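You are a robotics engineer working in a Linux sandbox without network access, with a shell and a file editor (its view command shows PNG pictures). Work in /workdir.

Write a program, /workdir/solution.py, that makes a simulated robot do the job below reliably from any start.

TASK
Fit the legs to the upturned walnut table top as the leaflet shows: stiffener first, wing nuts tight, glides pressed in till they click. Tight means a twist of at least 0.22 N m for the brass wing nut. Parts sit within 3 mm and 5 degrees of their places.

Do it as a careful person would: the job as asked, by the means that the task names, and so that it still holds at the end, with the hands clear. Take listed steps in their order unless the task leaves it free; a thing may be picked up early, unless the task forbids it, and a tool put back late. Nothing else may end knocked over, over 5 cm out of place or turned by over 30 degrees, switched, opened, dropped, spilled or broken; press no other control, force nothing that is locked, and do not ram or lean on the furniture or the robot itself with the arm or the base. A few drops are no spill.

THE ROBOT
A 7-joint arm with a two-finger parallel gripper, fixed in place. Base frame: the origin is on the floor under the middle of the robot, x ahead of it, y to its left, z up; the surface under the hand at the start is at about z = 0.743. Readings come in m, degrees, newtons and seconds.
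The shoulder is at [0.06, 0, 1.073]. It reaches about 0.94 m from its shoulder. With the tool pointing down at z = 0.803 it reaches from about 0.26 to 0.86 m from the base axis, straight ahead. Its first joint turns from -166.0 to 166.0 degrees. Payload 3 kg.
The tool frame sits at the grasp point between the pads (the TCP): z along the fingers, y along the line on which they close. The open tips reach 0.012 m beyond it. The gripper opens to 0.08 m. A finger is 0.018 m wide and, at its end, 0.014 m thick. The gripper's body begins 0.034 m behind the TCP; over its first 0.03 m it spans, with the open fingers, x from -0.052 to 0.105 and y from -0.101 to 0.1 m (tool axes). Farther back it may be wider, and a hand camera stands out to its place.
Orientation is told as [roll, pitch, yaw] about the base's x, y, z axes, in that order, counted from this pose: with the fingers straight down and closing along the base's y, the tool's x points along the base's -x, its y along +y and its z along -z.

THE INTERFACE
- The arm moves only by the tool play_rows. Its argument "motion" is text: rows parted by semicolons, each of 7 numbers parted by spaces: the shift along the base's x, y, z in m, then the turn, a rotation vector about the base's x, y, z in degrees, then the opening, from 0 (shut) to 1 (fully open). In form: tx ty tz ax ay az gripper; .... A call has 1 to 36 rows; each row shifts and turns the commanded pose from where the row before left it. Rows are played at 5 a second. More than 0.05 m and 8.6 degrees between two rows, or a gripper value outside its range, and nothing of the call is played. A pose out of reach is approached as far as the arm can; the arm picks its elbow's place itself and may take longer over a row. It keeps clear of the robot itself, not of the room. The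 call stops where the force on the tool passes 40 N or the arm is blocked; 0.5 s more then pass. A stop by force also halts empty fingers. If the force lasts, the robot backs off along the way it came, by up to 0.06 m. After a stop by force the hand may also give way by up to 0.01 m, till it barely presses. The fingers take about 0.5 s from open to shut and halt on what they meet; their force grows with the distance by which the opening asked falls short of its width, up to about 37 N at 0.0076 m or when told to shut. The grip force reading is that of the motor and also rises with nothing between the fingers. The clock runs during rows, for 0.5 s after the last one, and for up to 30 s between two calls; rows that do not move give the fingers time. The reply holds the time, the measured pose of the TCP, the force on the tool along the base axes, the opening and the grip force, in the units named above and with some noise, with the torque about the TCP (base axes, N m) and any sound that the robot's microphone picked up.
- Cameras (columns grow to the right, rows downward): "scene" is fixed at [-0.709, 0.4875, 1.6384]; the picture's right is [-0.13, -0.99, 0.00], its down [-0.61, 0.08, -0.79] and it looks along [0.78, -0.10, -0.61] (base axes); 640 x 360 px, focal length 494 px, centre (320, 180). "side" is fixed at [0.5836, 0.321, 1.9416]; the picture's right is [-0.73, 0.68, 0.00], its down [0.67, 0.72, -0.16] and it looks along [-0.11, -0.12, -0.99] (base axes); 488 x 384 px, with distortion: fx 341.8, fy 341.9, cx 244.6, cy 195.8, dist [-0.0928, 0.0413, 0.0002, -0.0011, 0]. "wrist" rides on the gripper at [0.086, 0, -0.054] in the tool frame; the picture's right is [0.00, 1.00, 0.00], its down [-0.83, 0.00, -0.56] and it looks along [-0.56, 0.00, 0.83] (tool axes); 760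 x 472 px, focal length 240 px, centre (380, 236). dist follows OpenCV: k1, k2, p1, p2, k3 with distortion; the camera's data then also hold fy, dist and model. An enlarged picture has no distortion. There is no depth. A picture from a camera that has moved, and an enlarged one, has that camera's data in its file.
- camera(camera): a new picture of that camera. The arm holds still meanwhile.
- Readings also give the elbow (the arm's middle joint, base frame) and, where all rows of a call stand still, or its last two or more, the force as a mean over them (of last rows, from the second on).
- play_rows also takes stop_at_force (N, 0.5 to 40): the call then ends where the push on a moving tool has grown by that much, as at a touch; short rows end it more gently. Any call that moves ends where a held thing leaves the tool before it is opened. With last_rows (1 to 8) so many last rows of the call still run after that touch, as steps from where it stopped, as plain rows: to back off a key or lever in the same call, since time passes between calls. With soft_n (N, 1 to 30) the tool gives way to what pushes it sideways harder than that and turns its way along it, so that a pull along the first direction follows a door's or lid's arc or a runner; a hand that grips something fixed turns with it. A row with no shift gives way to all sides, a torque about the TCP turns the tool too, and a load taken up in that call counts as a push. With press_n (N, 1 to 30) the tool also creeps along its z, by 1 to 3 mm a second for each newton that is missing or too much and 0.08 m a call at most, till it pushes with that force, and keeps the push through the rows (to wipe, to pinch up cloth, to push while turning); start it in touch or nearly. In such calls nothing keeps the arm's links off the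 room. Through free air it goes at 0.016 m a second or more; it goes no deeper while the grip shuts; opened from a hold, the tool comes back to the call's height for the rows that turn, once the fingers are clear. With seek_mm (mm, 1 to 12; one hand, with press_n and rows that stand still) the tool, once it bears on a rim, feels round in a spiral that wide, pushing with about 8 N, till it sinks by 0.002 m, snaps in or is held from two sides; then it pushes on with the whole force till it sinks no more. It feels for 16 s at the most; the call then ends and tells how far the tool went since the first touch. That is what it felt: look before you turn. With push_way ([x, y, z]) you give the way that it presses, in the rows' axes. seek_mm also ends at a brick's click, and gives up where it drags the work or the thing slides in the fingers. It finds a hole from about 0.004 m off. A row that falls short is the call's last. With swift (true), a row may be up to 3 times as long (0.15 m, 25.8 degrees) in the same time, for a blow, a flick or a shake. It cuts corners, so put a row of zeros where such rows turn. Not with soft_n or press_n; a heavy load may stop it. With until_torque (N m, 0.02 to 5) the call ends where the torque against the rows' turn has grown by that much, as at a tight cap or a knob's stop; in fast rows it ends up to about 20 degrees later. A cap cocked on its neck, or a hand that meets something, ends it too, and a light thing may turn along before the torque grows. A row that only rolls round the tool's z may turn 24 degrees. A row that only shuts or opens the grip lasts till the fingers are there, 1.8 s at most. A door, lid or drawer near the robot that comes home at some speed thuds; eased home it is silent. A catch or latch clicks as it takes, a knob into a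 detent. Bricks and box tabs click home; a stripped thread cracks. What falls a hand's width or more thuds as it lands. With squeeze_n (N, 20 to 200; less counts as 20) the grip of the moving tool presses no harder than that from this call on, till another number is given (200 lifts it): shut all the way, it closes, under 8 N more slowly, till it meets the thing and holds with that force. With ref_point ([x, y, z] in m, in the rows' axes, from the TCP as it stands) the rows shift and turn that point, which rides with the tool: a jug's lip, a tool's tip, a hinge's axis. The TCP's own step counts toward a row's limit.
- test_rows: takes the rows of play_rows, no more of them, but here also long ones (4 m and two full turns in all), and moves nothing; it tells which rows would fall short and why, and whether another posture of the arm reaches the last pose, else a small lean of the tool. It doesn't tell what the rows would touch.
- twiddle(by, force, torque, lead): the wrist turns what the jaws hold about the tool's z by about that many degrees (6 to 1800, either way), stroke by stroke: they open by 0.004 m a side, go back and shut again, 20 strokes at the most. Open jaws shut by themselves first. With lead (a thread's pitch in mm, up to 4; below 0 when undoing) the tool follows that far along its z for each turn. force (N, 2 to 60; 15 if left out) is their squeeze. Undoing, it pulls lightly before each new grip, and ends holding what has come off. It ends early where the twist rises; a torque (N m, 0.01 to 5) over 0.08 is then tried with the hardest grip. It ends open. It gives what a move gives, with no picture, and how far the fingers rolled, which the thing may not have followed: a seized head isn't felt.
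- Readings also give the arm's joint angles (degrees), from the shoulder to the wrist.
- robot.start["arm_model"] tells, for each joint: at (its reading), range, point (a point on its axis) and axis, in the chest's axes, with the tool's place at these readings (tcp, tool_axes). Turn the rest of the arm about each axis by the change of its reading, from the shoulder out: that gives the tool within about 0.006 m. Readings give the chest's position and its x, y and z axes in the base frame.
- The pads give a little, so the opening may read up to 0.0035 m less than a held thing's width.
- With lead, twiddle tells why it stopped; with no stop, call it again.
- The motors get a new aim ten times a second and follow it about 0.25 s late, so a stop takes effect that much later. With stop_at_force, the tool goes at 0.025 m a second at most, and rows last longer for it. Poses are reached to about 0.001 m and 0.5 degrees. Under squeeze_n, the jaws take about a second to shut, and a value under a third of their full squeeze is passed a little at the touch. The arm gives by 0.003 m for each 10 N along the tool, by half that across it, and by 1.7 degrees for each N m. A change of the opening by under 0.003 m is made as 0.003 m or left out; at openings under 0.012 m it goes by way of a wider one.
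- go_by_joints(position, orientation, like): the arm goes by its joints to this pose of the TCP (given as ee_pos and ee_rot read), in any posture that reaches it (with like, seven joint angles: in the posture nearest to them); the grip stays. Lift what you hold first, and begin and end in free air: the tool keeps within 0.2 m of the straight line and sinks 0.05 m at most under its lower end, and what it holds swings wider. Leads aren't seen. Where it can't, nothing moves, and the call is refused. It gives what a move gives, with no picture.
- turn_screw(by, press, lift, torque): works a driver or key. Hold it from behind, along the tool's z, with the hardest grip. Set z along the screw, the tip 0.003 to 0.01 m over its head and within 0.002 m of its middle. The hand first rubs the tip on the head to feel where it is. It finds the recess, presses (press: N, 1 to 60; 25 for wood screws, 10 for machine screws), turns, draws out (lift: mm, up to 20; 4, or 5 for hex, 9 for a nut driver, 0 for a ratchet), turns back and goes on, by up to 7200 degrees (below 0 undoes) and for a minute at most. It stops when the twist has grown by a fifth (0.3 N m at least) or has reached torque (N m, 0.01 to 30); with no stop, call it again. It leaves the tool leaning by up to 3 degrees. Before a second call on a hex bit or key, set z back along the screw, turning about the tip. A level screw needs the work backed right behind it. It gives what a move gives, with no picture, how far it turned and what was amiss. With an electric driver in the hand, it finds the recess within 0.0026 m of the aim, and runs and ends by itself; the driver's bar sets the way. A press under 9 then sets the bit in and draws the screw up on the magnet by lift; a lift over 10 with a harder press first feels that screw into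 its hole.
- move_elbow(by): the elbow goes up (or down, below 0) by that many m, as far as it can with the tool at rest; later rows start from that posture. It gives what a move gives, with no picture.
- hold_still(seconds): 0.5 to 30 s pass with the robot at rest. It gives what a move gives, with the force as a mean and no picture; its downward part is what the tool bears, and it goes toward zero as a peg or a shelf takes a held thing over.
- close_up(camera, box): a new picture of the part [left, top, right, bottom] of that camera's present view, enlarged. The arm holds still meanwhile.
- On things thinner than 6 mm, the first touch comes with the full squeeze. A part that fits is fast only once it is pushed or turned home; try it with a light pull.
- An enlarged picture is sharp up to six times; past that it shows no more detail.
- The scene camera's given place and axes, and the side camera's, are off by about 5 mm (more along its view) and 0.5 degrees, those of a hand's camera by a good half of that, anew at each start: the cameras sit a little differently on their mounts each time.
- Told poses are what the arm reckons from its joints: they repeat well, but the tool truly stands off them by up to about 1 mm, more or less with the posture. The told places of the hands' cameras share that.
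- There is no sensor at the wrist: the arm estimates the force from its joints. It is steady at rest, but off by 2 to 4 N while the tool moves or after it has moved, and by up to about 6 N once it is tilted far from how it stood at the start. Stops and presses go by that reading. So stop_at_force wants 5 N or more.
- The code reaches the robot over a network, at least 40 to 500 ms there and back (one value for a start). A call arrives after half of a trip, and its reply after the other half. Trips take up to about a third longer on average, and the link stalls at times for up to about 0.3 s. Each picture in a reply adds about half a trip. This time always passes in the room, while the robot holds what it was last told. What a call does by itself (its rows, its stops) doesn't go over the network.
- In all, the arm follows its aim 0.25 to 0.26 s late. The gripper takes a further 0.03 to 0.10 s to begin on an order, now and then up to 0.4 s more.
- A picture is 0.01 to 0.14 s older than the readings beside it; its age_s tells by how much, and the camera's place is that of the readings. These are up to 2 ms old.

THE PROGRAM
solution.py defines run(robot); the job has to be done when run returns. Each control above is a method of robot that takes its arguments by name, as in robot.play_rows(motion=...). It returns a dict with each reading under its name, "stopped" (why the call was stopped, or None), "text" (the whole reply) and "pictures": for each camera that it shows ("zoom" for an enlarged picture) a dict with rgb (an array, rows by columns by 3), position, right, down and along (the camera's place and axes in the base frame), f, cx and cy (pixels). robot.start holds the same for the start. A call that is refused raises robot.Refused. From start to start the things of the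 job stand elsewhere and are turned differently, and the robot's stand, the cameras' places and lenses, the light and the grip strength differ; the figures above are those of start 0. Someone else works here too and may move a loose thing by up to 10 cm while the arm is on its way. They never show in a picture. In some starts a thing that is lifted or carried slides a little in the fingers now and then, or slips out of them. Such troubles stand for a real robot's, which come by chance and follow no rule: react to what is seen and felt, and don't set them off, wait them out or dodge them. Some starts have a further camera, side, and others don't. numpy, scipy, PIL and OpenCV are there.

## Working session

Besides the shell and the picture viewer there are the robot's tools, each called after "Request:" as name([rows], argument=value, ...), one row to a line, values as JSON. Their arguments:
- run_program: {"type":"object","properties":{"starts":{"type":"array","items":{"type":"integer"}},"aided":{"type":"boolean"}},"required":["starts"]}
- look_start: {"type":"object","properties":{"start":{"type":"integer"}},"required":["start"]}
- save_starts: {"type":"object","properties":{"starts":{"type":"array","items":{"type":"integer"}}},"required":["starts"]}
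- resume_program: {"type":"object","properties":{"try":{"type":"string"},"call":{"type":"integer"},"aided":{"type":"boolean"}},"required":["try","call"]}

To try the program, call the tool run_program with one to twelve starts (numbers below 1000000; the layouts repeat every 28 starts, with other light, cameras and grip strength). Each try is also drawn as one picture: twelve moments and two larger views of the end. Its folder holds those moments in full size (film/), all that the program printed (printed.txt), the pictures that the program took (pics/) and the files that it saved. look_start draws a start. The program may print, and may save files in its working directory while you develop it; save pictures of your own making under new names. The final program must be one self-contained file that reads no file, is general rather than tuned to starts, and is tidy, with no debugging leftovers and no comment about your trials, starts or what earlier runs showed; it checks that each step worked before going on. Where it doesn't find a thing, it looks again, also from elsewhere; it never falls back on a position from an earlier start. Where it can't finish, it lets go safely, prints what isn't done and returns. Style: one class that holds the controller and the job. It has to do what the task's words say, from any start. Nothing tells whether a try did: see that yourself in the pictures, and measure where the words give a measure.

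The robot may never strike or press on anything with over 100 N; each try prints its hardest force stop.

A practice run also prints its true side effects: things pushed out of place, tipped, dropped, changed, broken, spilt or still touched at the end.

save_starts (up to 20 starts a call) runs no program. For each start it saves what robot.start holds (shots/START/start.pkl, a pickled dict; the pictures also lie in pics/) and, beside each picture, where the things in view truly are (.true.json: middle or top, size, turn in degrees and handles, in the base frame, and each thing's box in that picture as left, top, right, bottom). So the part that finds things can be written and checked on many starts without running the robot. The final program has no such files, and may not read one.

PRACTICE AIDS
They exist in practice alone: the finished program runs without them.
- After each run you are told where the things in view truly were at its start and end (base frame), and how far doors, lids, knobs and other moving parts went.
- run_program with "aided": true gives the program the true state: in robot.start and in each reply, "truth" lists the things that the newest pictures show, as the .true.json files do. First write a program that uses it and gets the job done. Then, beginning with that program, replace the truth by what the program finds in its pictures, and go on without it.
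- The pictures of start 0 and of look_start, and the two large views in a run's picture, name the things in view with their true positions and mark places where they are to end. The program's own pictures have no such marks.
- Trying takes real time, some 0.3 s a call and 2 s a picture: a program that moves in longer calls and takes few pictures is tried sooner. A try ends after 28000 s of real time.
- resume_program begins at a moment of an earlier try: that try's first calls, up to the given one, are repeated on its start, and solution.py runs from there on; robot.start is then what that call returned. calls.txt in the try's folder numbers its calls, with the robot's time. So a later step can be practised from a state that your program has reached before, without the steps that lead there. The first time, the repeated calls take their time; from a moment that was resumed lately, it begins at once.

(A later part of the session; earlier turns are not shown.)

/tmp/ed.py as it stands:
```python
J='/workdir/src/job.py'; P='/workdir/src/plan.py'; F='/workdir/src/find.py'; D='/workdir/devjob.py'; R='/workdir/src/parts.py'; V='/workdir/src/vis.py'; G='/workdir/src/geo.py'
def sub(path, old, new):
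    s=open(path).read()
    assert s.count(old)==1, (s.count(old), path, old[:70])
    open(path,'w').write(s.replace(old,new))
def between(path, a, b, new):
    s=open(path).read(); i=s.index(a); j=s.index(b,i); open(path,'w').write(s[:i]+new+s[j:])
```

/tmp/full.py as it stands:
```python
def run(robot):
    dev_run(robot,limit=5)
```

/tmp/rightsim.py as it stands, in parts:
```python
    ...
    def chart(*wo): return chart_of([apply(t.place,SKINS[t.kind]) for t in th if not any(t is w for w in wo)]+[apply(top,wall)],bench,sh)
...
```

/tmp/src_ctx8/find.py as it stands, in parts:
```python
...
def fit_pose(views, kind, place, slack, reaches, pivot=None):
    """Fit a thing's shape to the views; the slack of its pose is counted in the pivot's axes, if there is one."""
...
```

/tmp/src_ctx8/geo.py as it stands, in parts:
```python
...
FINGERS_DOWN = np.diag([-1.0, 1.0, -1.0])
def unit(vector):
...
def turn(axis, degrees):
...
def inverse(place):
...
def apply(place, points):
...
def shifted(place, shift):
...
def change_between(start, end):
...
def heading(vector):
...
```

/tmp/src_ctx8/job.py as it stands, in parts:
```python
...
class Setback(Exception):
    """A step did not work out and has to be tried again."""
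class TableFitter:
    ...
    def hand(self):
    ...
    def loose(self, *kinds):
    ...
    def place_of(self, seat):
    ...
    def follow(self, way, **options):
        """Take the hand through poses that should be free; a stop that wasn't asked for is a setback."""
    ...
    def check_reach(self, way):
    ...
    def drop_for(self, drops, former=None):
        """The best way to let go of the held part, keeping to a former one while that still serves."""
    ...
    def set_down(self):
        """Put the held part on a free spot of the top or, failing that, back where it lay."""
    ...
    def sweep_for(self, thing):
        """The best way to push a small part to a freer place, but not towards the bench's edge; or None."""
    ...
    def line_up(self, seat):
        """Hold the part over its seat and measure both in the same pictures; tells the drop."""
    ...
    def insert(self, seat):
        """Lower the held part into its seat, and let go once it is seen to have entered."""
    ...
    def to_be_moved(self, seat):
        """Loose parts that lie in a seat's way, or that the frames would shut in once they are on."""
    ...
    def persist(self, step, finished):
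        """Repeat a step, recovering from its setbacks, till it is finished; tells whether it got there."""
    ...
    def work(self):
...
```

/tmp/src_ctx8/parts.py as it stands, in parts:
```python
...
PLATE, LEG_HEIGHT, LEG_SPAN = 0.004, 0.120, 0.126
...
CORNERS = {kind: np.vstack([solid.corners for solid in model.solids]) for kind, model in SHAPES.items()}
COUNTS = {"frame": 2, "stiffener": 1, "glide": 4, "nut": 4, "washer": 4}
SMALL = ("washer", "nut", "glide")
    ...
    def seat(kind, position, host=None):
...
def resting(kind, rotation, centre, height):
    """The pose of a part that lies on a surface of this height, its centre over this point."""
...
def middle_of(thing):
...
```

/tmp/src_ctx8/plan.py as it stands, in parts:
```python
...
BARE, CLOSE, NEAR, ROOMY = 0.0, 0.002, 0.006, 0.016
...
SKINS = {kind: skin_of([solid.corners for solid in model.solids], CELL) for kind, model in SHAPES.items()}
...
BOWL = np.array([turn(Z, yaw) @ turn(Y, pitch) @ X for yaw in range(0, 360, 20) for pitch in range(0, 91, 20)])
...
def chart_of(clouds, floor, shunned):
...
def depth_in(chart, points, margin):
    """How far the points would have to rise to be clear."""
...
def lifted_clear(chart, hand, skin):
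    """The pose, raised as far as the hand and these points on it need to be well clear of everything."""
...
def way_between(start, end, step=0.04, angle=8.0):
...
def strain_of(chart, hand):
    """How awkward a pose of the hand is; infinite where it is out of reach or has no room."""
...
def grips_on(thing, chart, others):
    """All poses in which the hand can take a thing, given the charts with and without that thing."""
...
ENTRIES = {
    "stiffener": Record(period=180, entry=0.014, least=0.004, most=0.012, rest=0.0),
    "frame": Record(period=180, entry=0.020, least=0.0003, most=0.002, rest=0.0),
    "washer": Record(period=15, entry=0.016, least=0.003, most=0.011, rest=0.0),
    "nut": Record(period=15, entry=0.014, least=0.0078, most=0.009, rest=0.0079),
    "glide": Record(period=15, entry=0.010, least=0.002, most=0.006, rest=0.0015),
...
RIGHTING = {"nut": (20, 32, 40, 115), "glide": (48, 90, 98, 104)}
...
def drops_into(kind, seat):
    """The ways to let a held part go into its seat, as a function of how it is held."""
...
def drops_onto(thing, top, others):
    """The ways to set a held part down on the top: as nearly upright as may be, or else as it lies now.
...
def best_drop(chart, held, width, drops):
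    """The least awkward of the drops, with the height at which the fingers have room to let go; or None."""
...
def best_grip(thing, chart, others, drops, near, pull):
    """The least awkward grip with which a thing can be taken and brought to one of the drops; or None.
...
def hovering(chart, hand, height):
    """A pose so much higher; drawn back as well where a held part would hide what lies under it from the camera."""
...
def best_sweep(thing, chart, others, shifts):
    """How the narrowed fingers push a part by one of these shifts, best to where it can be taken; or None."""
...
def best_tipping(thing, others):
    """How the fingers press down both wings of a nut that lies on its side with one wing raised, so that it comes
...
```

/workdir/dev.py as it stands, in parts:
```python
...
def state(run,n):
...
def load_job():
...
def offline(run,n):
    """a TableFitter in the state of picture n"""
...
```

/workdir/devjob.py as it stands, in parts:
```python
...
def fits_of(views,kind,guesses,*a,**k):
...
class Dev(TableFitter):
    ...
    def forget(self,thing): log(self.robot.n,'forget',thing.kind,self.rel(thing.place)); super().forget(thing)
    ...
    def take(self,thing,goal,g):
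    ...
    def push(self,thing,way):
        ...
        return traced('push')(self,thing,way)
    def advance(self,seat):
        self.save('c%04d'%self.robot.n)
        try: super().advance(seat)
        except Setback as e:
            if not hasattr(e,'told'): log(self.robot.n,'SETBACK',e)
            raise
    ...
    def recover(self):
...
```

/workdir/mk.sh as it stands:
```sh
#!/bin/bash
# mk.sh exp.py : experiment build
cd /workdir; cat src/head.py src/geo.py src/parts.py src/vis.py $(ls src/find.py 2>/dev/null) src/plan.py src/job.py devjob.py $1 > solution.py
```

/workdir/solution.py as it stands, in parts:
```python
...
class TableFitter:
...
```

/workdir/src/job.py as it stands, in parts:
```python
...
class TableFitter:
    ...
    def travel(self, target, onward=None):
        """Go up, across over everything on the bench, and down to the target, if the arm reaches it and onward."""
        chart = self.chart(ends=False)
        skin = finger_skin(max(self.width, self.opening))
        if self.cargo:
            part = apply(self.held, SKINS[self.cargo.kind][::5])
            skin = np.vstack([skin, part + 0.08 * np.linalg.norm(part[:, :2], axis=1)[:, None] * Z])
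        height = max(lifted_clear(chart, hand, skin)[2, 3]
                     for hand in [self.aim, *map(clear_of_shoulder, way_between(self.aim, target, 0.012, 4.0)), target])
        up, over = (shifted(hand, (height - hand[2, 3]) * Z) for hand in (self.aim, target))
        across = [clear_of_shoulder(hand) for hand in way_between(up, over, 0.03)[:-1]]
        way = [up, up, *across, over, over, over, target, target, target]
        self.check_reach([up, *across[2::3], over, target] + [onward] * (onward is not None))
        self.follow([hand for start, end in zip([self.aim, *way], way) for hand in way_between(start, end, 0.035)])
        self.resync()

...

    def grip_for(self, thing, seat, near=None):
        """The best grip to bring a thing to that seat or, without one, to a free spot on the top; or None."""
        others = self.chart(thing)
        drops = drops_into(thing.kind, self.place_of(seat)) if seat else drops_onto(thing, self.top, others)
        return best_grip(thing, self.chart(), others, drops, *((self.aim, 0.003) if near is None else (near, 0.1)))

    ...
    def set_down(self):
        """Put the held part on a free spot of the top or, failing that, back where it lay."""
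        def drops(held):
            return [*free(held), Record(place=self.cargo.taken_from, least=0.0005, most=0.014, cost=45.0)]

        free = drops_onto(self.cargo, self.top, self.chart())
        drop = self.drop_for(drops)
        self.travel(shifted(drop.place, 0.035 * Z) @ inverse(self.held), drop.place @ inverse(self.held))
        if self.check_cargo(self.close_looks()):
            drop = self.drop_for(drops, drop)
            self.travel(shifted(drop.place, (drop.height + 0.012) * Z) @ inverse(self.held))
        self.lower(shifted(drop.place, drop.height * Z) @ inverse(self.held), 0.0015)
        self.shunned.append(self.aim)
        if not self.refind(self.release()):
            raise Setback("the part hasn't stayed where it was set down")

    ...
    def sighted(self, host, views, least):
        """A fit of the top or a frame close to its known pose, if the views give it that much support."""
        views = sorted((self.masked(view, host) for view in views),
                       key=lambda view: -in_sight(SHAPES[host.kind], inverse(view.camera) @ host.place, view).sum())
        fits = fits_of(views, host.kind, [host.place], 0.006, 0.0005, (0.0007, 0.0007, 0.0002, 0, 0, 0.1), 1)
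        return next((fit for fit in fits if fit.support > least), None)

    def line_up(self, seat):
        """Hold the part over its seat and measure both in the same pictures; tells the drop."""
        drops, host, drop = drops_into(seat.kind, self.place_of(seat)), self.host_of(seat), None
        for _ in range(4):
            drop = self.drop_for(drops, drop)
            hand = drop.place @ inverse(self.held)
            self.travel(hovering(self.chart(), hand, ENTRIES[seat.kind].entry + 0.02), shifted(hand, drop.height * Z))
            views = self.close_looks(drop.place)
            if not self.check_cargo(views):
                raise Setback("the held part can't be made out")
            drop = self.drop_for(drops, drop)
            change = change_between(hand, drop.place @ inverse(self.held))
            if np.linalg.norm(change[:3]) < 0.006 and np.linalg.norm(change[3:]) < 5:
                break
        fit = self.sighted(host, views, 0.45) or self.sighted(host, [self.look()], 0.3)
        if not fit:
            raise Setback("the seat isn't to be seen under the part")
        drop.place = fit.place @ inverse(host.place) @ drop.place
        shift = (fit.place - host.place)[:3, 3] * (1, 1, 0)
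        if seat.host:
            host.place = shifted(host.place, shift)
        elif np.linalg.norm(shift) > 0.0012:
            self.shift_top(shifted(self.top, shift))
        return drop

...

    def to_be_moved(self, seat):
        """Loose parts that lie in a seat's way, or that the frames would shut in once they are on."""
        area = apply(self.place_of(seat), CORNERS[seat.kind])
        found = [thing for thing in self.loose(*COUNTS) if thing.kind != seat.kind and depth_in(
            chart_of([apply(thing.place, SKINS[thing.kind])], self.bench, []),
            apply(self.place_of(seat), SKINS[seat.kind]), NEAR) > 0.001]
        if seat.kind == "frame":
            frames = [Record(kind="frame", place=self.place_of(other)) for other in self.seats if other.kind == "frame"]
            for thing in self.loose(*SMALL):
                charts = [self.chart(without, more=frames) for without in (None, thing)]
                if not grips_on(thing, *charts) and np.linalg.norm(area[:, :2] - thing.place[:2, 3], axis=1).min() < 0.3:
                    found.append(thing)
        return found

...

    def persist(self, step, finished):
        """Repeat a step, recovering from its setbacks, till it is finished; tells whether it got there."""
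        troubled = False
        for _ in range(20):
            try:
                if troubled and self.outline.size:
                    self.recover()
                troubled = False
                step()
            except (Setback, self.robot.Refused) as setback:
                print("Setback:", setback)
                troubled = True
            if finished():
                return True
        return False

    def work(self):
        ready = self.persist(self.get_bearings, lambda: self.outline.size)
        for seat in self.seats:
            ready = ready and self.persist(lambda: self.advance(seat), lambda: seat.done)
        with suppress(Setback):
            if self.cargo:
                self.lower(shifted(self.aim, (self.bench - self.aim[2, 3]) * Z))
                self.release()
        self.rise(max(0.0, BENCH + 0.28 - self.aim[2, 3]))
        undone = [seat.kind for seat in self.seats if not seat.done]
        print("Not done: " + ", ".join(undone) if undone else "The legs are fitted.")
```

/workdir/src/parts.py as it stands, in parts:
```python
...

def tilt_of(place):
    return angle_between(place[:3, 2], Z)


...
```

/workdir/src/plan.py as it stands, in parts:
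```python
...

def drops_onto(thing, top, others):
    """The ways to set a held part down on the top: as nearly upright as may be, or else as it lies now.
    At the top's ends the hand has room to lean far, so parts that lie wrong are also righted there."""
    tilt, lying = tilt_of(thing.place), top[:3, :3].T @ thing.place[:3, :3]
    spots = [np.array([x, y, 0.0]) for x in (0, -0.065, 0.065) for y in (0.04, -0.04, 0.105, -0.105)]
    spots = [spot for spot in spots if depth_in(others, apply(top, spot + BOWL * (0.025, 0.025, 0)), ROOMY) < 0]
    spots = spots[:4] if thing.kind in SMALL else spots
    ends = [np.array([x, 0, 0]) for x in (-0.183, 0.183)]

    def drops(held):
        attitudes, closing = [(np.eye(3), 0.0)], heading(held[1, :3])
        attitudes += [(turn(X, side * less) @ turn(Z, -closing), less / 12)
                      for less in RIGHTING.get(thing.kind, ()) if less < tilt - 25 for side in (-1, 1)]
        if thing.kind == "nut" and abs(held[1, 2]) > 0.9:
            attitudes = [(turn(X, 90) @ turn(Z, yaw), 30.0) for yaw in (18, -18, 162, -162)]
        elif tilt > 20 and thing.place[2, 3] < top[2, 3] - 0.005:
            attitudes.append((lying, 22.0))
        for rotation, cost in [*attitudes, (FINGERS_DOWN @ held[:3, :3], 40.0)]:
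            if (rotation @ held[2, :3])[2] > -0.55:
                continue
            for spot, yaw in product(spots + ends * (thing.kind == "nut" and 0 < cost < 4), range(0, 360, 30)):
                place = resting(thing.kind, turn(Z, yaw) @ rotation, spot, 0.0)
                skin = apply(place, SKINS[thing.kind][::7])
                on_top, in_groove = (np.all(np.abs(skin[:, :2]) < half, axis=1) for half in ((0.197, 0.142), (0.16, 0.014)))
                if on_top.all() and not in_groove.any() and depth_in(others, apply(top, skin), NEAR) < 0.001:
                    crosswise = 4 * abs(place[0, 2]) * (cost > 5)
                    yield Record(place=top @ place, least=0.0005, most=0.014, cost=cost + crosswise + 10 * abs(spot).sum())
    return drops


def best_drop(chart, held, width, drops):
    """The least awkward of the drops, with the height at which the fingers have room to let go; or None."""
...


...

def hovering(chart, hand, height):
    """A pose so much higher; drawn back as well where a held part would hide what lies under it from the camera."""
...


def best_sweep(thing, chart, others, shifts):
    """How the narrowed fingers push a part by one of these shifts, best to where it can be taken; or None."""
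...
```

```bash
cd /workdir; cat > /tmp/p1.py <<'E'
exec(open('/tmp/ed.py').read())
between(P,'def hovering(','def best_sweep(','''def hovering(chart, kind, hand):
    """A pose over a seat, drawn back from the camera as far as the held part would hide that seat."""
    above = shifted(hand, (ENTRIES[kind].entry + 0.02) * Z)
    back = shifted(above, -(0.04 if kind == "frame" else 0.03 * max(0.0, hand[2, 0])) * unit(hand[:3, 0] * (1, 1, 0)))
    return back if np.isfinite(strain_of(chart, back)) else above


''')
sub(J,'hovering(self.chart(), hand, ENTRIES[seat.kind].entry + 0.02)','hovering(self.chart(), seat.kind, hand)')
between(J,'        fits = fits_of(views, host.kind, [host.place], 0.006','    def line_up(','''        slack = (0.0007, 0.0007, 0.0002, 0, 0, 0.1)
        near = fit_pose(views, host.kind, host.place, slack, (10, 7, 5, 3, 2))
        near.support += 0.06
        fit = max([near, *fits_of(views, host.kind, [host.place], 0.006, 0.0005, slack, 1)], key=lambda fit: fit.support)
        return fit if fit.support > least else None

''')
sub(J,'elif np.linalg.norm(shift) > 0.0012:','elif np.linalg.norm(shift) > 0.0025:')
sub(J,'''                raise Setback("the held part can't be made out")
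            drop = self.drop_for(drops, drop)
''','''                raise Setback("the held part can't be made out")
            if seat.kind == "frame" and inverse(self.held)[2, 3] > LEG_HEIGHT - 0.014:
                raise Setback("the frame is sliding out of the fingers")
            drop = self.drop_for(drops, drop)
''')
between(J,'        height = max(lifted_clear(chart, hand, skin)[2, 3]','        self.follow([hand for start, end in zip','''        hands = [self.aim, *map(clear_of_shoulder, way_between(self.aim, target, 0.012, 4.0)), target]
        needed, steps = [lifted_clear(chart, hand, skin)[2, 3] for hand in hands], np.arange(len(hands))
        heights = (needed - 0.009 * np.maximum(0, np.abs(steps[:, None] - steps) - 2)).max(axis=1)
        up, *across, over = (shifted(hand, (height - hand[2, 3]) * Z) for hand, height in zip(hands, heights))
        way = [up, up, *across[1:-1:2], over, over, over, target, target, target]
        self.check_reach([up, *across[5::8], over, target] + [onward] * (onward is not None))
''')
sub(J,'"""Go up, across over everything on the bench, and down to the target, if the arm reaches it and onward."""','"""Go to the target, no higher over the things on the way than need be, if the arm reaches it and onward."""')
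between(P,'def drops_onto(','def best_drop(','''def drops_onto(thing, top, others, groove_filled):
    """The ways to set a held part down on the top: as nearly upright as may be, or else as it lies now.
    At the top's ends the hand has room to lean far, so parts that lie wrong are also righted there."""
    lying = inverse(top) @ thing.place
    tilt, across = tilt_of(lying), thing.kind == "frame" and groove_filled
    spots = [np.array([x, y, 0.0]) for x in (0, -0.065, 0.065) for y in (0.04, -0.04, 0.105, -0.105)]
    spots = [spot for spot in spots if depth_in(others, apply(top, spot + BOWL * (0.025, 0.025, 0)), ROOMY) < 0]
    spots = spots[:4] if thing.kind in SMALL else spots + [x * X for x in (-0.105, 0, 0.105)] * across
    ends = [np.array([x, 0, 0]) for x in (-0.183, 0.183)]

    def drops(held):
        attitudes, closing = [(np.eye(3), 0.0)], heading(held[1, :3])
        attitudes += [(turn(X, side * less) @ turn(Z, -closing), less / 12)
                      for less in RIGHTING.get(thing.kind, ()) if less < tilt - 25 for side in (-1, 1)]
        if thing.kind == "nut" and abs(held[1, 2]) > 0.9:
            attitudes = [(turn(X, 90) @ turn(Z, yaw), 30.0) for yaw in (18, -18, 162, -162)]
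        elif tilt > 20 and lying[2, 3] < -0.005:
            attitudes.append((lying[:3, :3], 22.0))
        for rotation, cost in [*attitudes, (FINGERS_DOWN @ held[:3, :3], 40.0 if tilt > 20 else 60.0)]:
            if (rotation @ held[2, :3])[2] > -0.55:
                continue
            for spot, yaw in product(spots + ends * (thing.kind == "nut" and 0 < cost < 4), range(0, 360, 30)):
                place = resting(thing.kind, turn(Z, yaw) @ rotation, spot, 0.0)
                skin = apply(place, SKINS[thing.kind][::7])
                on_top, in_groove = (np.all(np.abs(skin[:, :2]) < half, axis=1) for half in ((0.197, 0.142), (0.16, 0.014)))
                if on_top.all() and (across or not in_groove.any()) and depth_in(others, apply(top, skin), NEAR) < 0.001:
                    remote = np.linalg.norm(spot if thing.kind in SMALL else change_between(lying, place) * (2, 2, 0, 0, 0, 0.003))
                    crosswise = 4 * abs(place[0, 2]) * (cost > 5)
                    yield Record(place=top @ place, least=0.0005, most=0.014, cost=cost + crosswise + 12 * remote)
    return drops


''')
sub(J,'''        others = self.chart(thing)
        drops = drops_into(thing.kind, self.place_of(seat)) if seat else drops_onto(thing, self.top, others)
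        return best_grip(thing, self.chart(), others, drops,''','''        drops = drops_into(thing.kind, self.place_of(seat)) if seat else self.free_drops(thing)
        return best_grip(thing, self.chart(), self.chart(thing), drops,''')
sub(J,'''    def grip_for(self, thing, seat, near=None):''','''    def free_drops(self, thing):
        return drops_onto(thing, self.top, self.chart(thing), self.seats[0].done)

    def grip_for(self, thing, seat, near=None):''')
sub(J,'free = drops_onto(self.cargo, self.top, self.chart())','free = self.free_drops(self.cargo)')
between(J,'    def to_be_moved(','    def advance(','''    def in_the_way(self, seat):
        """The loose parts that lie on a seat."""
        skin = apply(self.place_of(seat), SKINS[seat.kind])
        return [thing for thing in self.loose(*COUNTS)
                if depth_in(chart_of([apply(thing.place, SKINS[thing.kind])], self.bench, []), skin, NEAR) > 0.001]

    def shut_in(self, seat):
        """The small parts that could no longer be taken once the frames are on, if this seat is a frame's."""
        frames = [Record(kind="frame", place=self.place_of(other)) for other in self.seats if other.kind == "frame"]
        return [thing for thing in self.loose(*SMALL) if seat.kind == "frame"
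                and distance_to(Record(kind="frame", place=self.place_of(seat)), thing.place[:3, 3]) < 0.3
                and not grips_on(thing, self.chart(more=frames), self.chart(thing, more=frames))]

    def fetch(self, seat):
        """Bring a part into this seat or, while that can't be done, move whatever helps towards it."""
        blockers = self.in_the_way(seat)
        wanted = blockers or sorted(self.loose(seat.kind), key=lambda part: distance_to(part, self.place_of(seat)[:3, 3]))
        fitting = [thing for thing in wanted if thing.kind == seat.kind and len(blockers) < 2]
        gaps = [(min(distance_to(thing, middle_of(part)) for part in wanted), thing)
                for thing in self.loose(*COUNTS) if thing.kind != seat.kind and thing.taken_from is None]
        neighbours = [thing for gap, thing in sorted(gaps, key=lambda entry: entry[0]) if gap < 0.1]
        for things, goal in ((self.shut_in(seat), None), (fitting, seat), (wanted, None), (neighbours, None)):
            for thing in things:
                way = things is wanted and best_tipping(thing, self.chart(thing))
                if way:
                    return self.push(thing, way)
                grip = self.grip_for(thing, goal)
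                if grip:
                    self.take(thing, goal, grip)
                    return self.insert(seat) if goal else self.set_down()
        for thing in wanted:
            way = thing.kind in SMALL and self.sweep_for(thing)
            if way:
                return self.push(thing, way)
        for thing in wanted:
            self.forget(thing)
        raise Setback(f"the hand can't get at the {wanted[0].kind}")

''')
sub(R,'''def tilt_of(place):''','''def distance_to(thing, point):
    return np.linalg.norm(apply(thing.place, CORNERS[thing.kind]) - point, axis=1).min()


def tilt_of(place):''')
between(J,'    def persist(','    def work(','''    def persist(self, step, finished):
        """Repeat a step, recovering from its setbacks, till it is finished; tells whether it got there."""
        troubled, setbacks = False, []
        for _ in range(24):
            try:
                if troubled and self.outline.size:
                    self.recover()
                troubled = False
                step()
            except (Setback, self.robot.Refused) as setback:
                print("Setback:", setback)
                troubled, setbacks = True, setbacks + [str(setback)]
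            if finished() or setbacks[-6:] == setbacks[-1:] * 6 != []:
                break
        return bool(finished())

''')
E
python /tmp/p1.py; grep -n "to_be_moved\|drops_onto" -r devjob.py dev.py /tmp/plansim.py /tmp/rightsim.py | cut -c1-100; sed -n 1,200p src/geo.py | grep -n "^def " | tr '\n' ' '
```

```text
/tmp/plansim.py:21:                o=chart(t); dr=drops_onto(t,top,o); g=best_grip(t,ch,o,dr,near,0.
/tmp/rightsim.py:43:        dr=drops_onto(t,top,o); g=best_grip(t,ch,o,dr,near,0.003)
7:def unit(vector): 11:def wrap(degrees, period=360.0): 15:def turn(axis, degrees): 19:def turn_vector(rotation): 23:def pose(position=(0, 0, 0), rotation=np.eye(3)): 29:def level(position, yaw): 33:def inverse(place): 37:def apply(place, points): 41:def shifted(place, shift): 45:def nudged(place, change): 50:def change_between(start, end): 54:def heading(vector): 58:def toward(degrees): 62:def angle_between(first, second): 66:def aligning(source, target): 76:def shape(edges=(), walls=(), solids=()): 80:def joined(*shapes): 86:def solid_of(corners, bears=False): 90:def box(low, high, bears=False): 94:def placed(place, solids): 99:def skin_of(hulls, spacing): 112:def corners_of(low, high): 116:def line(start, end, first_face, second_face, count): 122:def ring(radius, height, first_face, second_face, at=(0, 0), count=32): 129:def hole(radius, height, at=(0, 0), facing=1, count=20): 133:def drum(radius, low, high, at=(0, 0), bevel=0.0, count=32): 143:def prism(outline, low, high, counts, rotation=np.eye(3)): 157:def block(low, high, counts): 162:def slot(half_x, half_y, height, counts): 168:def samples_of(model, eye): 182:def hidden(points, eye, solids, skin=0.0002): 
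```

```bash
cd /workdir; cat > /tmp/p2.py <<'E'
exec(open('/tmp/ed.py').read())
sub(J,'heights = (needed - 0.009 * np.maximum(','heights = (needed - (0.009 if self.cargo else 0.0) * np.maximum(')
sub(J,'"""Go to the target, no higher over the things on the way than need be, if the arm reaches it and onward."""','"""Go over everything on the bench to the target, if the arm reaches it and onward; parts are carried low."""')
sub(J,'''            if finished() or setbacks[-6:] == setbacks[-1:] * 6 != []:''','''            if finished() or len(setbacks) > 5 and len(set(setbacks[-6:])) == 1:''')
E
python /tmp/p2.py; sed -i 's/drops_onto(t,top,o)/drops_onto(t,top,o,True)/' /tmp/plansim.py /tmp/rightsim.py
cat > /tmp/t2.py <<'E'
exec(open('/workdir/dev.py').read())
# frame set-down choice and fetch planning offline
c,v=offline('053_start6',229); c.cargo=[t for t in c.things if t.kind=='frame' and t.place[2,3]>0.785][0]; c.aim=v.hand; c.held_width=0.022
t0=time.time(); free=c.free_drops(c.cargo); d=best_drop(c.chart(),c.held,0.022,free(c.held)); p=inverse(c.top)@d.place; print(p[:3,3],heading(p[:3,0]),tilt_of(p),d.strain,time.time()-t0)
class Stop(Exception): pass
for run,n in (('053_start11',390),('053_start6',154),('053_start6',60),('053_start9',595)):
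    load_job(); c=TableFitter.__new__(TableFitter); c.__dict__.update(vars(state(run,n))); c.reading=dict(ee_pos=c.aim[:3,3],ee_rot=[0,0,0],gripper_width=0.08)
    def take(t,g,gr): print(run,n,'take',t.kind,(inverse(c.top)@t.place)[:3,3],tilt_of(t.place),bool(g),gr.cost); raise Stop
    def push(t,w): print('push',t.kind); raise Stop
    c.take=take; c.push=push
    seat=next(s for s in c.seats if not s.done and not s.part); t0=time.time()
    try: c.fetch(seat)
    except Stop: pass
    except Setback as e: print(e)
    print(seat.kind,time.time()-t0)
E
python /tmp/t2.py; printf 'def run(robot):\n    dev_run(robot,limit=12)\n' > /tmp/full.py; ./mk.sh /tmp/full.py; python -c "import ast;ast.parse(open('/workdir/solution.py').read())"
```

```text
[0.105 0.    0.   ] 5.879682832933897e-14 0.00011459665254114654 1.5176978218646193 0.13079380989074707
053_start11 390 take nut [ 0.145 -0.04   0.025] 179.92951439966947 False 17.118924604879762
nut 2.866534948348999
053_start6 154 take frame [ 0.268  0.    -0.031] 0.03591767809852185 True 2.5793727393352817
frame 0.9252383708953857
053_start6 60 take stiffener [ 0.083 -0.19  -0.031] 0.0341789671103188 True 1.9980941507778769
stiffener 0.48412418365478516
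053_start9 595 take nut [ 0.249 -0.006 -0.01 ] 179.7822996870745 False 14.51374820987223
nut 7.219470024108887
```

Request:
run_program(starts=[14,15,16,17,18,19,20,21])

```text
start 14: the program ran to its end; ended at 1187 s after 572 calls; force stops 0; side effects: none; picture: runs/054_start14/film.png
truly, at the start (base frame, m): steel stiffener middle [0.798, -0.326, 0.747], turned -37.0 degrees; steel leg frame middle [0.5, 0.345, 0.8], turned -91.0 degrees; steel leg frame middle [0.461, -0.215, 0.8], turned -86.0 degrees; wide washer middle [0.43, 0.462, 0.767], turned -91.0 degrees; wide washer middle [0.49, 0.461, 0.767], turned -91.0 degrees; wide washer middle [0.55, 0.46, 0.767], turned -91.0 degrees; wide washer middle [0.61, 0.46, 0.767], turned -91.0 degrees; brass wing nut middle [0.532, -0.291, 0.75], turned 10.0 degrees; white glide middle [0.685, 0.537, 0.75], turned -64.0 degrees; brass wing nut middle [0.334, -0.327, 0.75], turned 75.0 degrees; white glide middle [0.69, 0.424, 0.75], turned 168.0 degrees; brass wing nut middle [0.447, -0.382, 0.75], turned -13.0 degrees; white glide middle [0.34, 0.555, 0.75], turned 76.0 degrees; brass wing nut middle [0.72, -0.094, 0.75], turned 101.0 degrees; white glide middle [0.363, 0.447, 0.75], turned 21.0 degrees; walnut table top middle [0.5, 0.08, 0.766], turned -90.0 degrees
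truly, at the end (base frame, m): steel stiffener middle [0.499, 0.081, 0.764], turned 90.0 degrees; steel leg frame middle [0.498, 0.226, 0.831], turned -90.0 degrees; steel leg frame middle [0.498, -0.063, 0.831], turned -90.0 degrees; wide washer middle [0.459, -0.064, 0.776], turned 135.0 degrees; wide washer middle [0.459, 0.225, 0.776], turned -120.0 degrees; wide washer middle [0.539, 0.226, 0.776], turned 30.0 degrees; wide washer middle [0.539, -0.065, 0.776], turned -46.0 degrees; brass wing nut middle [0.539, 0.226, 0.787], turned 92.0 degrees; white glide middle [0.624, -0.064, 0.892], turned -94.0 degrees; brass wing nut middle [0.459, -0.064, 0.787], turned 94.0 degrees; white glide middle [0.624, 0.226, 0.892], turned -178.0 degrees; brass wing nut middle [0.539, -0.064, 0.787], turned -70.0 degrees; white glide middle [0.372, -0.063, 0.892], turned 16.0 degrees; brass wing nut middle [0.459, 0.226, 0.787], turned 94.0 degrees; white glide middle [0.372, 0.227, 0.892], turned 65.0 degrees; walnut table top middle [0.499, 0.081, 0.766], turned -90.0 degrees
The legs are fitted.
calls 572 setbacks 0 1796s

start 15: the program ran to its end; ended at 1159 s after 581 calls; force stops 0; side effects: none; picture: runs/054_start15/film.png
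truly, at the start (base frame, m): steel stiffener middle [0.615, 0.165, 0.747], turned 49.0 degrees; steel leg frame middle [0.162, 0.598, 0.8], turned -49.0 degrees; steel leg frame middle [0.623, 0.293, 0.8], turned 138.0 degrees; wide washer middle [-0.016, 0.617, 0.767], turned -58.0 degrees; wide washer middle [0.035, 0.649, 0.767], turned -58.0 degrees; wide washer middle [0.085, 0.681, 0.767], turned -58.0 degrees; wide washer middle [0.136, 0.714, 0.767], turned -58.0 degrees; brass wing nut middle [0.641, 0.001, 0.75], turned 78.0 degrees; white glide middle [0.336, 0.755, 0.75], turned -76.0 degrees; brass wing nut middle [0.742, 0.296, 0.75], turned 139.0 degrees; white glide middle [0.117, 0.4, 0.75], turned -46.0 degrees; brass wing nut middle [0.438, 0.136, 0.75], turned 145.0 degrees; white glide middle [0.2, 0.764, 0.75], turned -57.0 degrees; brass wing nut middle [0.516, 0.146, 0.75], turned -68.0 degrees; white glide middle [0.267, 0.764, 0.75], turned 65.0 degrees; walnut table top middle [0.368, 0.41, 0.766], turned -45.0 degrees
truly, at the end (base frame, m): steel stiffener middle [0.366, 0.411, 0.764], turned 135.0 degrees; steel leg frame middle [0.264, 0.512, 0.831], turned -45.0 degrees; steel leg frame middle [0.469, 0.306, 0.831], turned 135.0 degrees; wide washer middle [0.498, 0.335, 0.776], turned -163.0 degrees; wide washer middle [0.441, 0.278, 0.776], turned -13.0 degrees; wide washer middle [0.237, 0.484, 0.776], turned -73.0 degrees; wide washer middle [0.293, 0.541, 0.776], turned 78.0 degrees; brass wing nut middle [0.498, 0.335, 0.787], turned 141.0 degrees; white glide middle [0.354, 0.6, 0.892], turned 13.0 degrees; brass wing nut middle [0.441, 0.279, 0.787], turned 64.0 degrees; white glide middle [0.175, 0.423, 0.892],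 turned -1.0 degrees; brass wing nut middle [0.236, 0.484, 0.787], turned 145.0 degrees; white glide middle [0.38, 0.217, 0.892], turned -83.0 degrees; brass wing nut middle [0.293, 0.541, 0.787], turned -22.0 degrees; white glide middle [0.558, 0.395, 0.892], turned 19.0 degrees; walnut table top middle [0.367, 0.41, 0.766], turned -45.0 degrees
The legs are fitted.
calls 581 setbacks 0 1645s

start 16: the program ran to its end; ended at 1108 s after 578 calls; force stops 0; side effects: none; picture: runs/054_start16/film.png
truly, at the start (base frame, m): steel stiffener middle [0.647, 0.207, 0.747], turned 53.0 degrees; steel leg frame middle [0.164, 0.57, 0.8], turned -48.0 degrees; steel leg frame middle [0.565, 0.226, 0.8], turned -44.0 degrees; wide washer middle [0.072, 0.592, 0.767], turned -44.0 degrees; wide washer middle [0.114, 0.635, 0.767], turned -44.0 degrees; wide washer middle [0.156, 0.678, 0.767], turned -44.0 degrees; wide washer middle [0.197, 0.721, 0.767], turned -44.0 degrees; brass wing nut middle [0.536, 0.012, 0.75], turned -7.0 degrees; white glide middle [0.084, 0.814, 0.75], turned -177.0 degrees; brass wing nut middle [0.654, 0.066, 0.75], turned -9.0 degrees; white glide middle [0.003, 0.541, 0.75], turned -157.0 degrees; brass wing nut middle [0.716, 0.194, 0.75], turned 56.0 degrees; white glide middle [0.288, 0.77, 0.75], turned -113.0 degrees; brass wing nut middle [0.508, 0.062, 0.75], turned 18.0 degrees; white glide middle [0.019, 0.747, 0.75], turned -11.0 degrees; walnut table top middle [0.368, 0.41, 0.766], turned -45.0 degrees
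truly, at the end (base frame, m): steel stiffener middle [0.368, 0.41, 0.764], turned 135.0 degrees; steel leg frame middle [0.264, 0.512, 0.831], turned -45.0 degrees; steel leg frame middle [0.469, 0.307, 0.831], turned -45.0 degrees; wide washer middle [0.442, 0.279, 0.776], turned -179.0 degrees; wide washer middle [0.237, 0.485, 0.776], turned -15.0 degrees; wide washer middle [0.294, 0.541, 0.776], turned 76.0 degrees; wide washer middle [0.499, 0.336, 0.776], turned -15.0 degrees; brass wing nut middle [0.442, 0.279, 0.787], turned 65.0 degrees; white glide middle [0.558, 0.396, 0.892], turned 138.0 degrees; brass wing nut middle [0.498, 0.336, 0.787], turned 4.0 degrees; white glide middle [0.176, 0.422, 0.892], turned -142.0 degrees; brass wing nut middle [0.293, 0.541, 0.787], turned 46.0 degrees; white glide middle [0.353, 0.602, 0.892], turned -67.0 degrees; brass wing nut middle [0.237, 0.484, 0.787], turned 66.0 degrees; white glide middle [0.38, 0.218, 0.892], turned -41.0 degrees; walnut table top middle [0.367, 0.41, 0.766], turned -45.0 degrees
Setback: a part is no longer where it was
The legs are fitted.
calls 578 setbacks 1 1629s

start 17: the program ran to its end; ended at 1196 s after 561 calls; force stops 0; side effects: none; picture: runs/054_start17/film.png
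truly, at the start (base frame, m): steel stiffener middle [0.653, 0.03, 0.747], turned 37.0 degrees; steel leg frame middle [0.127, 0.542, 0.8], turned 126.0 degrees; steel leg frame middle [0.527, 0.168, 0.8], turned -44.0 degrees; wide washer middle [0.02, 0.56, 0.767], turned -45.0 degrees; wide washer middle [0.062, 0.602, 0.767], turned -45.0 degrees; wide washer middle [0.105, 0.645, 0.767], turned -45.0 degrees; wide washer middle [0.147, 0.687, 0.767], turned -45.0 degrees; brass wing nut middle [0.435, 0.013, 0.75], turned 171.0 degrees; white glide middle [0.26, 0.683, 0.75], turned 36.0 degrees; brass wing nut middle [0.591, 0.09, 0.75], turned -54.0 degrees; white glide middle [-0.053, 0.666, 0.75], turned -159.0 degrees; brass wing nut middle [0.723, 0.208, 0.75], turned 128.0 degrees; white glide middle [0.298, 0.759, 0.75], turned -151.0 degrees; brass wing nut middle [0.538, 0.054, 0.75], turned 169.0 degrees; white glide middle [0.191, 0.762, 0.75], turned -132.0 degrees; walnut table top middle [0.332, 0.375, 0.766], turned -45.0 degrees
truly, at the end (base frame, m): steel stiffener middle [0.333, 0.374, 0.764], turned 135.0 degrees; steel leg frame middle [0.229, 0.476, 0.831], turned 135.0 degrees; steel leg frame middle [0.433, 0.272, 0.831], turned -45.0 degrees; wide washer middle [0.406, 0.243, 0.776], turned -165.0 degrees; wide washer middle [0.201, 0.448, 0.776], turned -15.0 degrees; wide washer middle [0.258, 0.506, 0.776], turned 75.0 degrees; wide washer middle [0.463, 0.3, 0.776], turned -45.0 degrees; brass wing nut middle [0.201, 0.449, 0.787], turned -118.0 degrees; white glide middle [0.318, 0.565, 0.892], turned 96.0 degrees; brass wing nut middle [0.258, 0.505, 0.787], turned -17.0 degrees; white glide middle [0.14, 0.387, 0.892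], turned -144.0 degrees; brass wing nut middle [0.463, 0.3, 0.787], turned 47.0 degrees; white glide middle [0.523, 0.36, 0.892], turned 179.0 degrees; brass wing nut middle [0.406, 0.244, 0.787], turned -115.0 degrees; white glide middle [0.344, 0.183, 0.892], turned -132.0 degrees; walnut table top middle [0.332, 0.375, 0.766], turned -45.0 degrees
The legs are fitted.
calls 561 setbacks 0 1741s

start 18: the program ran to its end; ended at 1428 s after 773 calls; force stops 0; side effects: none; picture: runs/054_start18/film.png
truly, at the start (base frame, m): steel stiffener middle [0.733, 0.103, 0.747], turned 46.0 degrees; steel leg frame middle [0.267, 0.469, 0.8], turned 140.0 degrees; steel leg frame middle [0.626, 0.081, 0.8], turned -44.0 degrees; wide washer middle [0.141, 0.463, 0.767], turned -45.0 degrees; wide washer middle [0.184, 0.506, 0.767], turned -45.0 degrees; wide washer middle [0.226, 0.548, 0.767], turned -45.0 degrees; wide washer middle [0.269, 0.59, 0.767], turned -45.0 degrees; brass wing nut middle [0.807, 0.015, 0.75], turned 156.0 degrees; white glide middle [0.118, 0.682, 0.75], turned -112.0 degrees; brass wing nut middle [0.779, -0.14, 0.75], turned -80.0 degrees; white glide middle [0.146, 0.641, 0.75], turned -39.0 degrees; brass wing nut middle [0.677, 0.271, 0.75], turned 139.0 degrees; white glide middle [0.043, 0.57, 0.75], turned 111.0 degrees; brass wing nut middle [0.74, -0.015, 0.75], turned -27.0 degrees; white glide middle [0.186, 0.684, 0.75], turned 28.0 degrees; fittings holder middle [0.185, 0.547, 0.753], turned -45.0 degrees
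truly, at the end (base frame, m): steel stiffener middle [0.438, 0.269, 0.764], turned 135.0 degrees; steel leg frame middle [0.335, 0.37, 0.831], turned 135.0 degrees; steel leg frame middle [0.54, 0.165, 0.831], turned -45.0 degrees; wide washer middle [0.512, 0.138, 0.776], turned -105.0 degrees; wide washer middle [0.307, 0.342, 0.776], turned -15.0 degrees; wide washer middle [0.364, 0.4, 0.776], turned -15.0 degrees; wide washer middle [0.569, 0.195, 0.776], turned 46.0 degrees; brass wing nut middle [0.512, 0.138, 0.787], turned -136.0 degrees; white glide middle [0.629, 0.254, 0.892], turned -172.0 degrees; brass wing nut middle [0.569, 0.194, 0.787], turned 38.0 degrees; white glide middle [0.424, 0.459, 0.892], turned -8.0 degrees; brass wing nut middle [0.307, 0.343, 0.787], turned -113.0 degrees; white glide middle [0.246, 0.281, 0.892], turned 126.0 degrees; brass wing nut middle [0.364, 0.4, 0.787], turned -13.0 degrees; white glide middle [0.451, 0.076, 0.892], turned 7.0 degrees; walnut table top middle [0.438, 0.269, 0.766], turned -45.0 degrees
Setback: the part has slipped out of the fingers
Setback: the part has slipped out of the fingers
Setback: the part has slipped out of the fingers
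Setback: the part has slipped out of the fingers
Setback: the part isn't in its seat
Setback: the hand can't get at the glide
The legs are fitted.
calls 773 setbacks 6 2038s

start 19: the program ran to its end; ended at 1174 s after 567 calls; force stops 1, the hardest at 40 N; side effects: none; picture: runs/054_start19/film.png
truly, at the start (base frame, m): steel stiffener middle [0.543, -0.382, 0.747], turned -164.0 degrees; steel leg frame middle [0.429, 0.385, 0.8], turned -92.0 degrees; steel leg frame middle [0.408, -0.216, 0.8], turned 94.0 degrees; wide washer middle [0.36, 0.482, 0.767], turned -90.0 degrees; wide washer middle [0.42, 0.482, 0.767], turned -90.0 degrees; wide washer middle [0.48, 0.482, 0.767], turned -90.0 degrees; wide washer middle [0.54, 0.482, 0.767], turned -90.0 degrees; brass wing nut middle [0.393, -0.134, 0.75], turned -1.0 degrees; white glide middle [0.677, 0.493, 0.75], turned -37.0 degrees; brass wing nut middle [0.659, -0.237, 0.75], turned -81.0 degrees; white glide middle [0.687, 0.391, 0.75], turned 150.0 degrees; brass wing nut middle [0.317, -0.303, 0.75], turned -47.0 degrees; white glide middle [0.312, 0.456, 0.75], turned -59.0 degrees; brass wing nut middle [0.631, -0.151, 0.75], turned 18.0 degrees; white glide middle [0.745, 0.426, 0.75], turned -76.0 degrees; walnut table top middle [0.45, 0.13, 0.766], turned -90.0 degrees
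truly, at the end (base frame, m): steel stiffener middle [0.45, 0.13, 0.764], turned -90.0 degrees; steel leg frame middle [0.449, 0.275, 0.831], turned -90.0 degrees; steel leg frame middle [0.449, -0.014, 0.831], turned 90.0 degrees; wide washer middle [0.409, -0.015, 0.776], turned 150.0 degrees; wide washer middle [0.409, 0.275, 0.776], turned 150.0 degrees; wide washer middle [0.49, 0.275, 0.776], turned 30.0 degrees; wide washer middle [0.489, -0.015, 0.776], turned -60.0 degrees; brass wing nut middle [0.41, 0.275, 0.787], turned 24.0 degrees; white glide middle [0.323, -0.014, 0.892], turned 173.0 degrees; brass wing nut middle [0.49, -0.015, 0.787], turned -47.0 degrees; white glide middle [0.575, 0.275, 0.892], turned 135.0 degrees; brass wing nut middle [0.41, -0.015, 0.787], turned 23.0 degrees; white glide middle [0.323, 0.275, 0.892], turned 16.0 degrees; brass wing nut middle [0.49, 0.275, 0.787], turned 119.0 degrees; white glide middle [0.575, -0.015, 0.892], turned 164.0 degrees; walnut table top middle [0.45, 0.13, 0.766], turned -90.0 degrees
The legs are fitted.
calls 567 setbacks 0 1756s

start 20: the program ran to its end; ended at 1245 s after 613 calls; force stops 1, the hardest at 40 N; side effects: none; picture: runs/054_start20/film.png
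truly, at the start (base frame, m): steel stiffener middle [0.606, -0.323, 0.747], turned -6.0 degrees; steel leg frame middle [0.536, 0.292, 0.8], turned -84.0 degrees; steel leg frame middle [0.558, -0.245, 0.8], turned -90.0 degrees; wide washer middle [0.482, 0.376, 0.767], turned -92.0 degrees; wide washer middle [0.542, 0.374, 0.767], turned -92.0 degrees; wide washer middle [0.602, 0.372, 0.767], turned -92.0 degrees; wide washer middle [0.662, 0.37, 0.767], turned -92.0 degrees; brass wing nut middle [0.481, -0.375, 0.75], turned 165.0 degrees; white glide middle [0.65, 0.51, 0.75], turned -161.0 degrees; brass wing nut middle [0.584, -0.438, 0.75], turned 141.0 degrees; white glide middle [0.369, 0.167, 0.75], turned -41.0 degrees; brass wing nut middle [0.794, -0.426, 0.75], turned 170.0 degrees; white glide middle [0.428, 0.573, 0.75], turned 103.0 degrees; brass wing nut middle [0.39, -0.311, 0.75], turned -47.0 degrees; white glide middle [0.44, 0.508, 0.75], turned 137.0 degrees; walnut table top middle [0.55, 0.03, 0.766], turned -90.0 degrees
truly, at the end (base frame, m): steel stiffener middle [0.55, 0.03, 0.764], turned 90.0 degrees; steel leg frame middle [0.549, 0.175, 0.831], turned -90.0 degrees; steel leg frame middle [0.549, -0.115, 0.831], turned -90.0 degrees; wide washer middle [0.51, -0.115, 0.776], turned -61.0 degrees; wide washer middle [0.51, 0.174, 0.776], turned -47.0 degrees; wide washer middle [0.59, 0.175, 0.776], turned 43.0 degrees; wide washer middle [0.589, -0.115, 0.776], turned -47.0 degrees; brass wing nut middle [0.59, 0.175, 0.787], turned -83.0 degrees; white glide middle [0.675, -0.115, 0.892], turned 154.0 degrees; brass wing nut middle [0.51, -0.115, 0.787], turned -82.0 degrees; white glide middle [0.675, 0.176, 0.892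], turned 34.0 degrees; brass wing nut middle [0.59, -0.115, 0.787], turned -159.0 degrees; white glide middle [0.423, -0.114, 0.892], turned 58.0 degrees; brass wing nut middle [0.51, 0.175, 0.787], turned 16.0 degrees; white glide middle [0.423, 0.175, 0.892], turned 167.0 degrees; walnut table top middle [0.55, 0.03, 0.766], turned -90.0 degrees
The legs are fitted.
calls 613 setbacks 0 1826s

start 21: the program ran to its end; ended at 1266 s after 594 calls; force stops 0; side effects: none; picture: runs/054_start21/film.png
truly, at the start (base frame, m): steel stiffener middle [0.77, 0.183, 0.747], turned 51.0 degrees; steel leg frame middle [0.295, 0.568, 0.8], turned -43.0 degrees; steel leg frame middle [0.768, 0.303, 0.8], turned -46.0 degrees; wide washer middle [0.192, 0.576, 0.767], turned -47.0 degrees; wide washer middle [0.236, 0.616, 0.767], turned -47.0 degrees; wide washer middle [0.28, 0.657, 0.767], turned -47.0 degrees; wide washer middle [0.324, 0.698, 0.767], turned -47.0 degrees; brass wing nut middle [0.794, 0.134, 0.75], turned 32.0 degrees; white glide middle [0.036, 0.623, 0.75], turned -175.0 degrees; brass wing nut middle [0.613, 0.006, 0.75], turned 71.0 degrees; white glide middle [0.14, 0.494, 0.75], turned -137.0 degrees; brass wing nut middle [0.591, 0.134, 0.75], turned 42.0 degrees; white glide middle [0.193, 0.741, 0.75], turned -62.0 degrees; brass wing nut middle [0.727, 0.066, 0.75], turned 25.0 degrees; white glide middle [0.426, 0.713, 0.75], turned -129.0 degrees; walnut table top middle [0.474, 0.375, 0.766], turned -45.0 degrees
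truly, at the end (base frame, m): steel stiffener middle [0.473, 0.374, 0.764], turned 135.0 degrees; steel leg frame middle [0.37, 0.476, 0.831], turned -45.0 degrees; steel leg frame middle [0.577, 0.273, 0.831], turned -45.0 degrees; wide washer middle [0.343, 0.448, 0.776], turned -17.0 degrees; wide washer middle [0.548, 0.243, 0.776], turned -2.0 degrees; wide washer middle [0.399, 0.504, 0.776], turned -17.0 degrees; wide washer middle [0.604, 0.3, 0.776], turned -32.0 degrees; brass wing nut middle [0.604, 0.3, 0.787], turned 24.0 degrees; white glide middle [0.488, 0.184, 0.892], turned -175.0 degrees; brass wing nut middle [0.399, 0.505, 0.787], turned 126.0 degrees; white glide middle [0.281, 0.386, 0.892], turned -152.0 degrees; brass wing nut middle [0.342, 0.448, 0.787], turned 55.0 degrees; white glide middle [0.666, 0.362, 0.892], turned -107.0 degrees; brass wing nut middle [0.548, 0.243, 0.787], turned 47.0 degrees; white glide middle [0.459, 0.565, 0.892], turned -99.0 degrees; walnut table top middle [0.473, 0.374, 0.766], turned -45.0 degrees
Setback: a part is no longer where it was
The legs are fitted.
calls 594 setbacks 1 1897s
```

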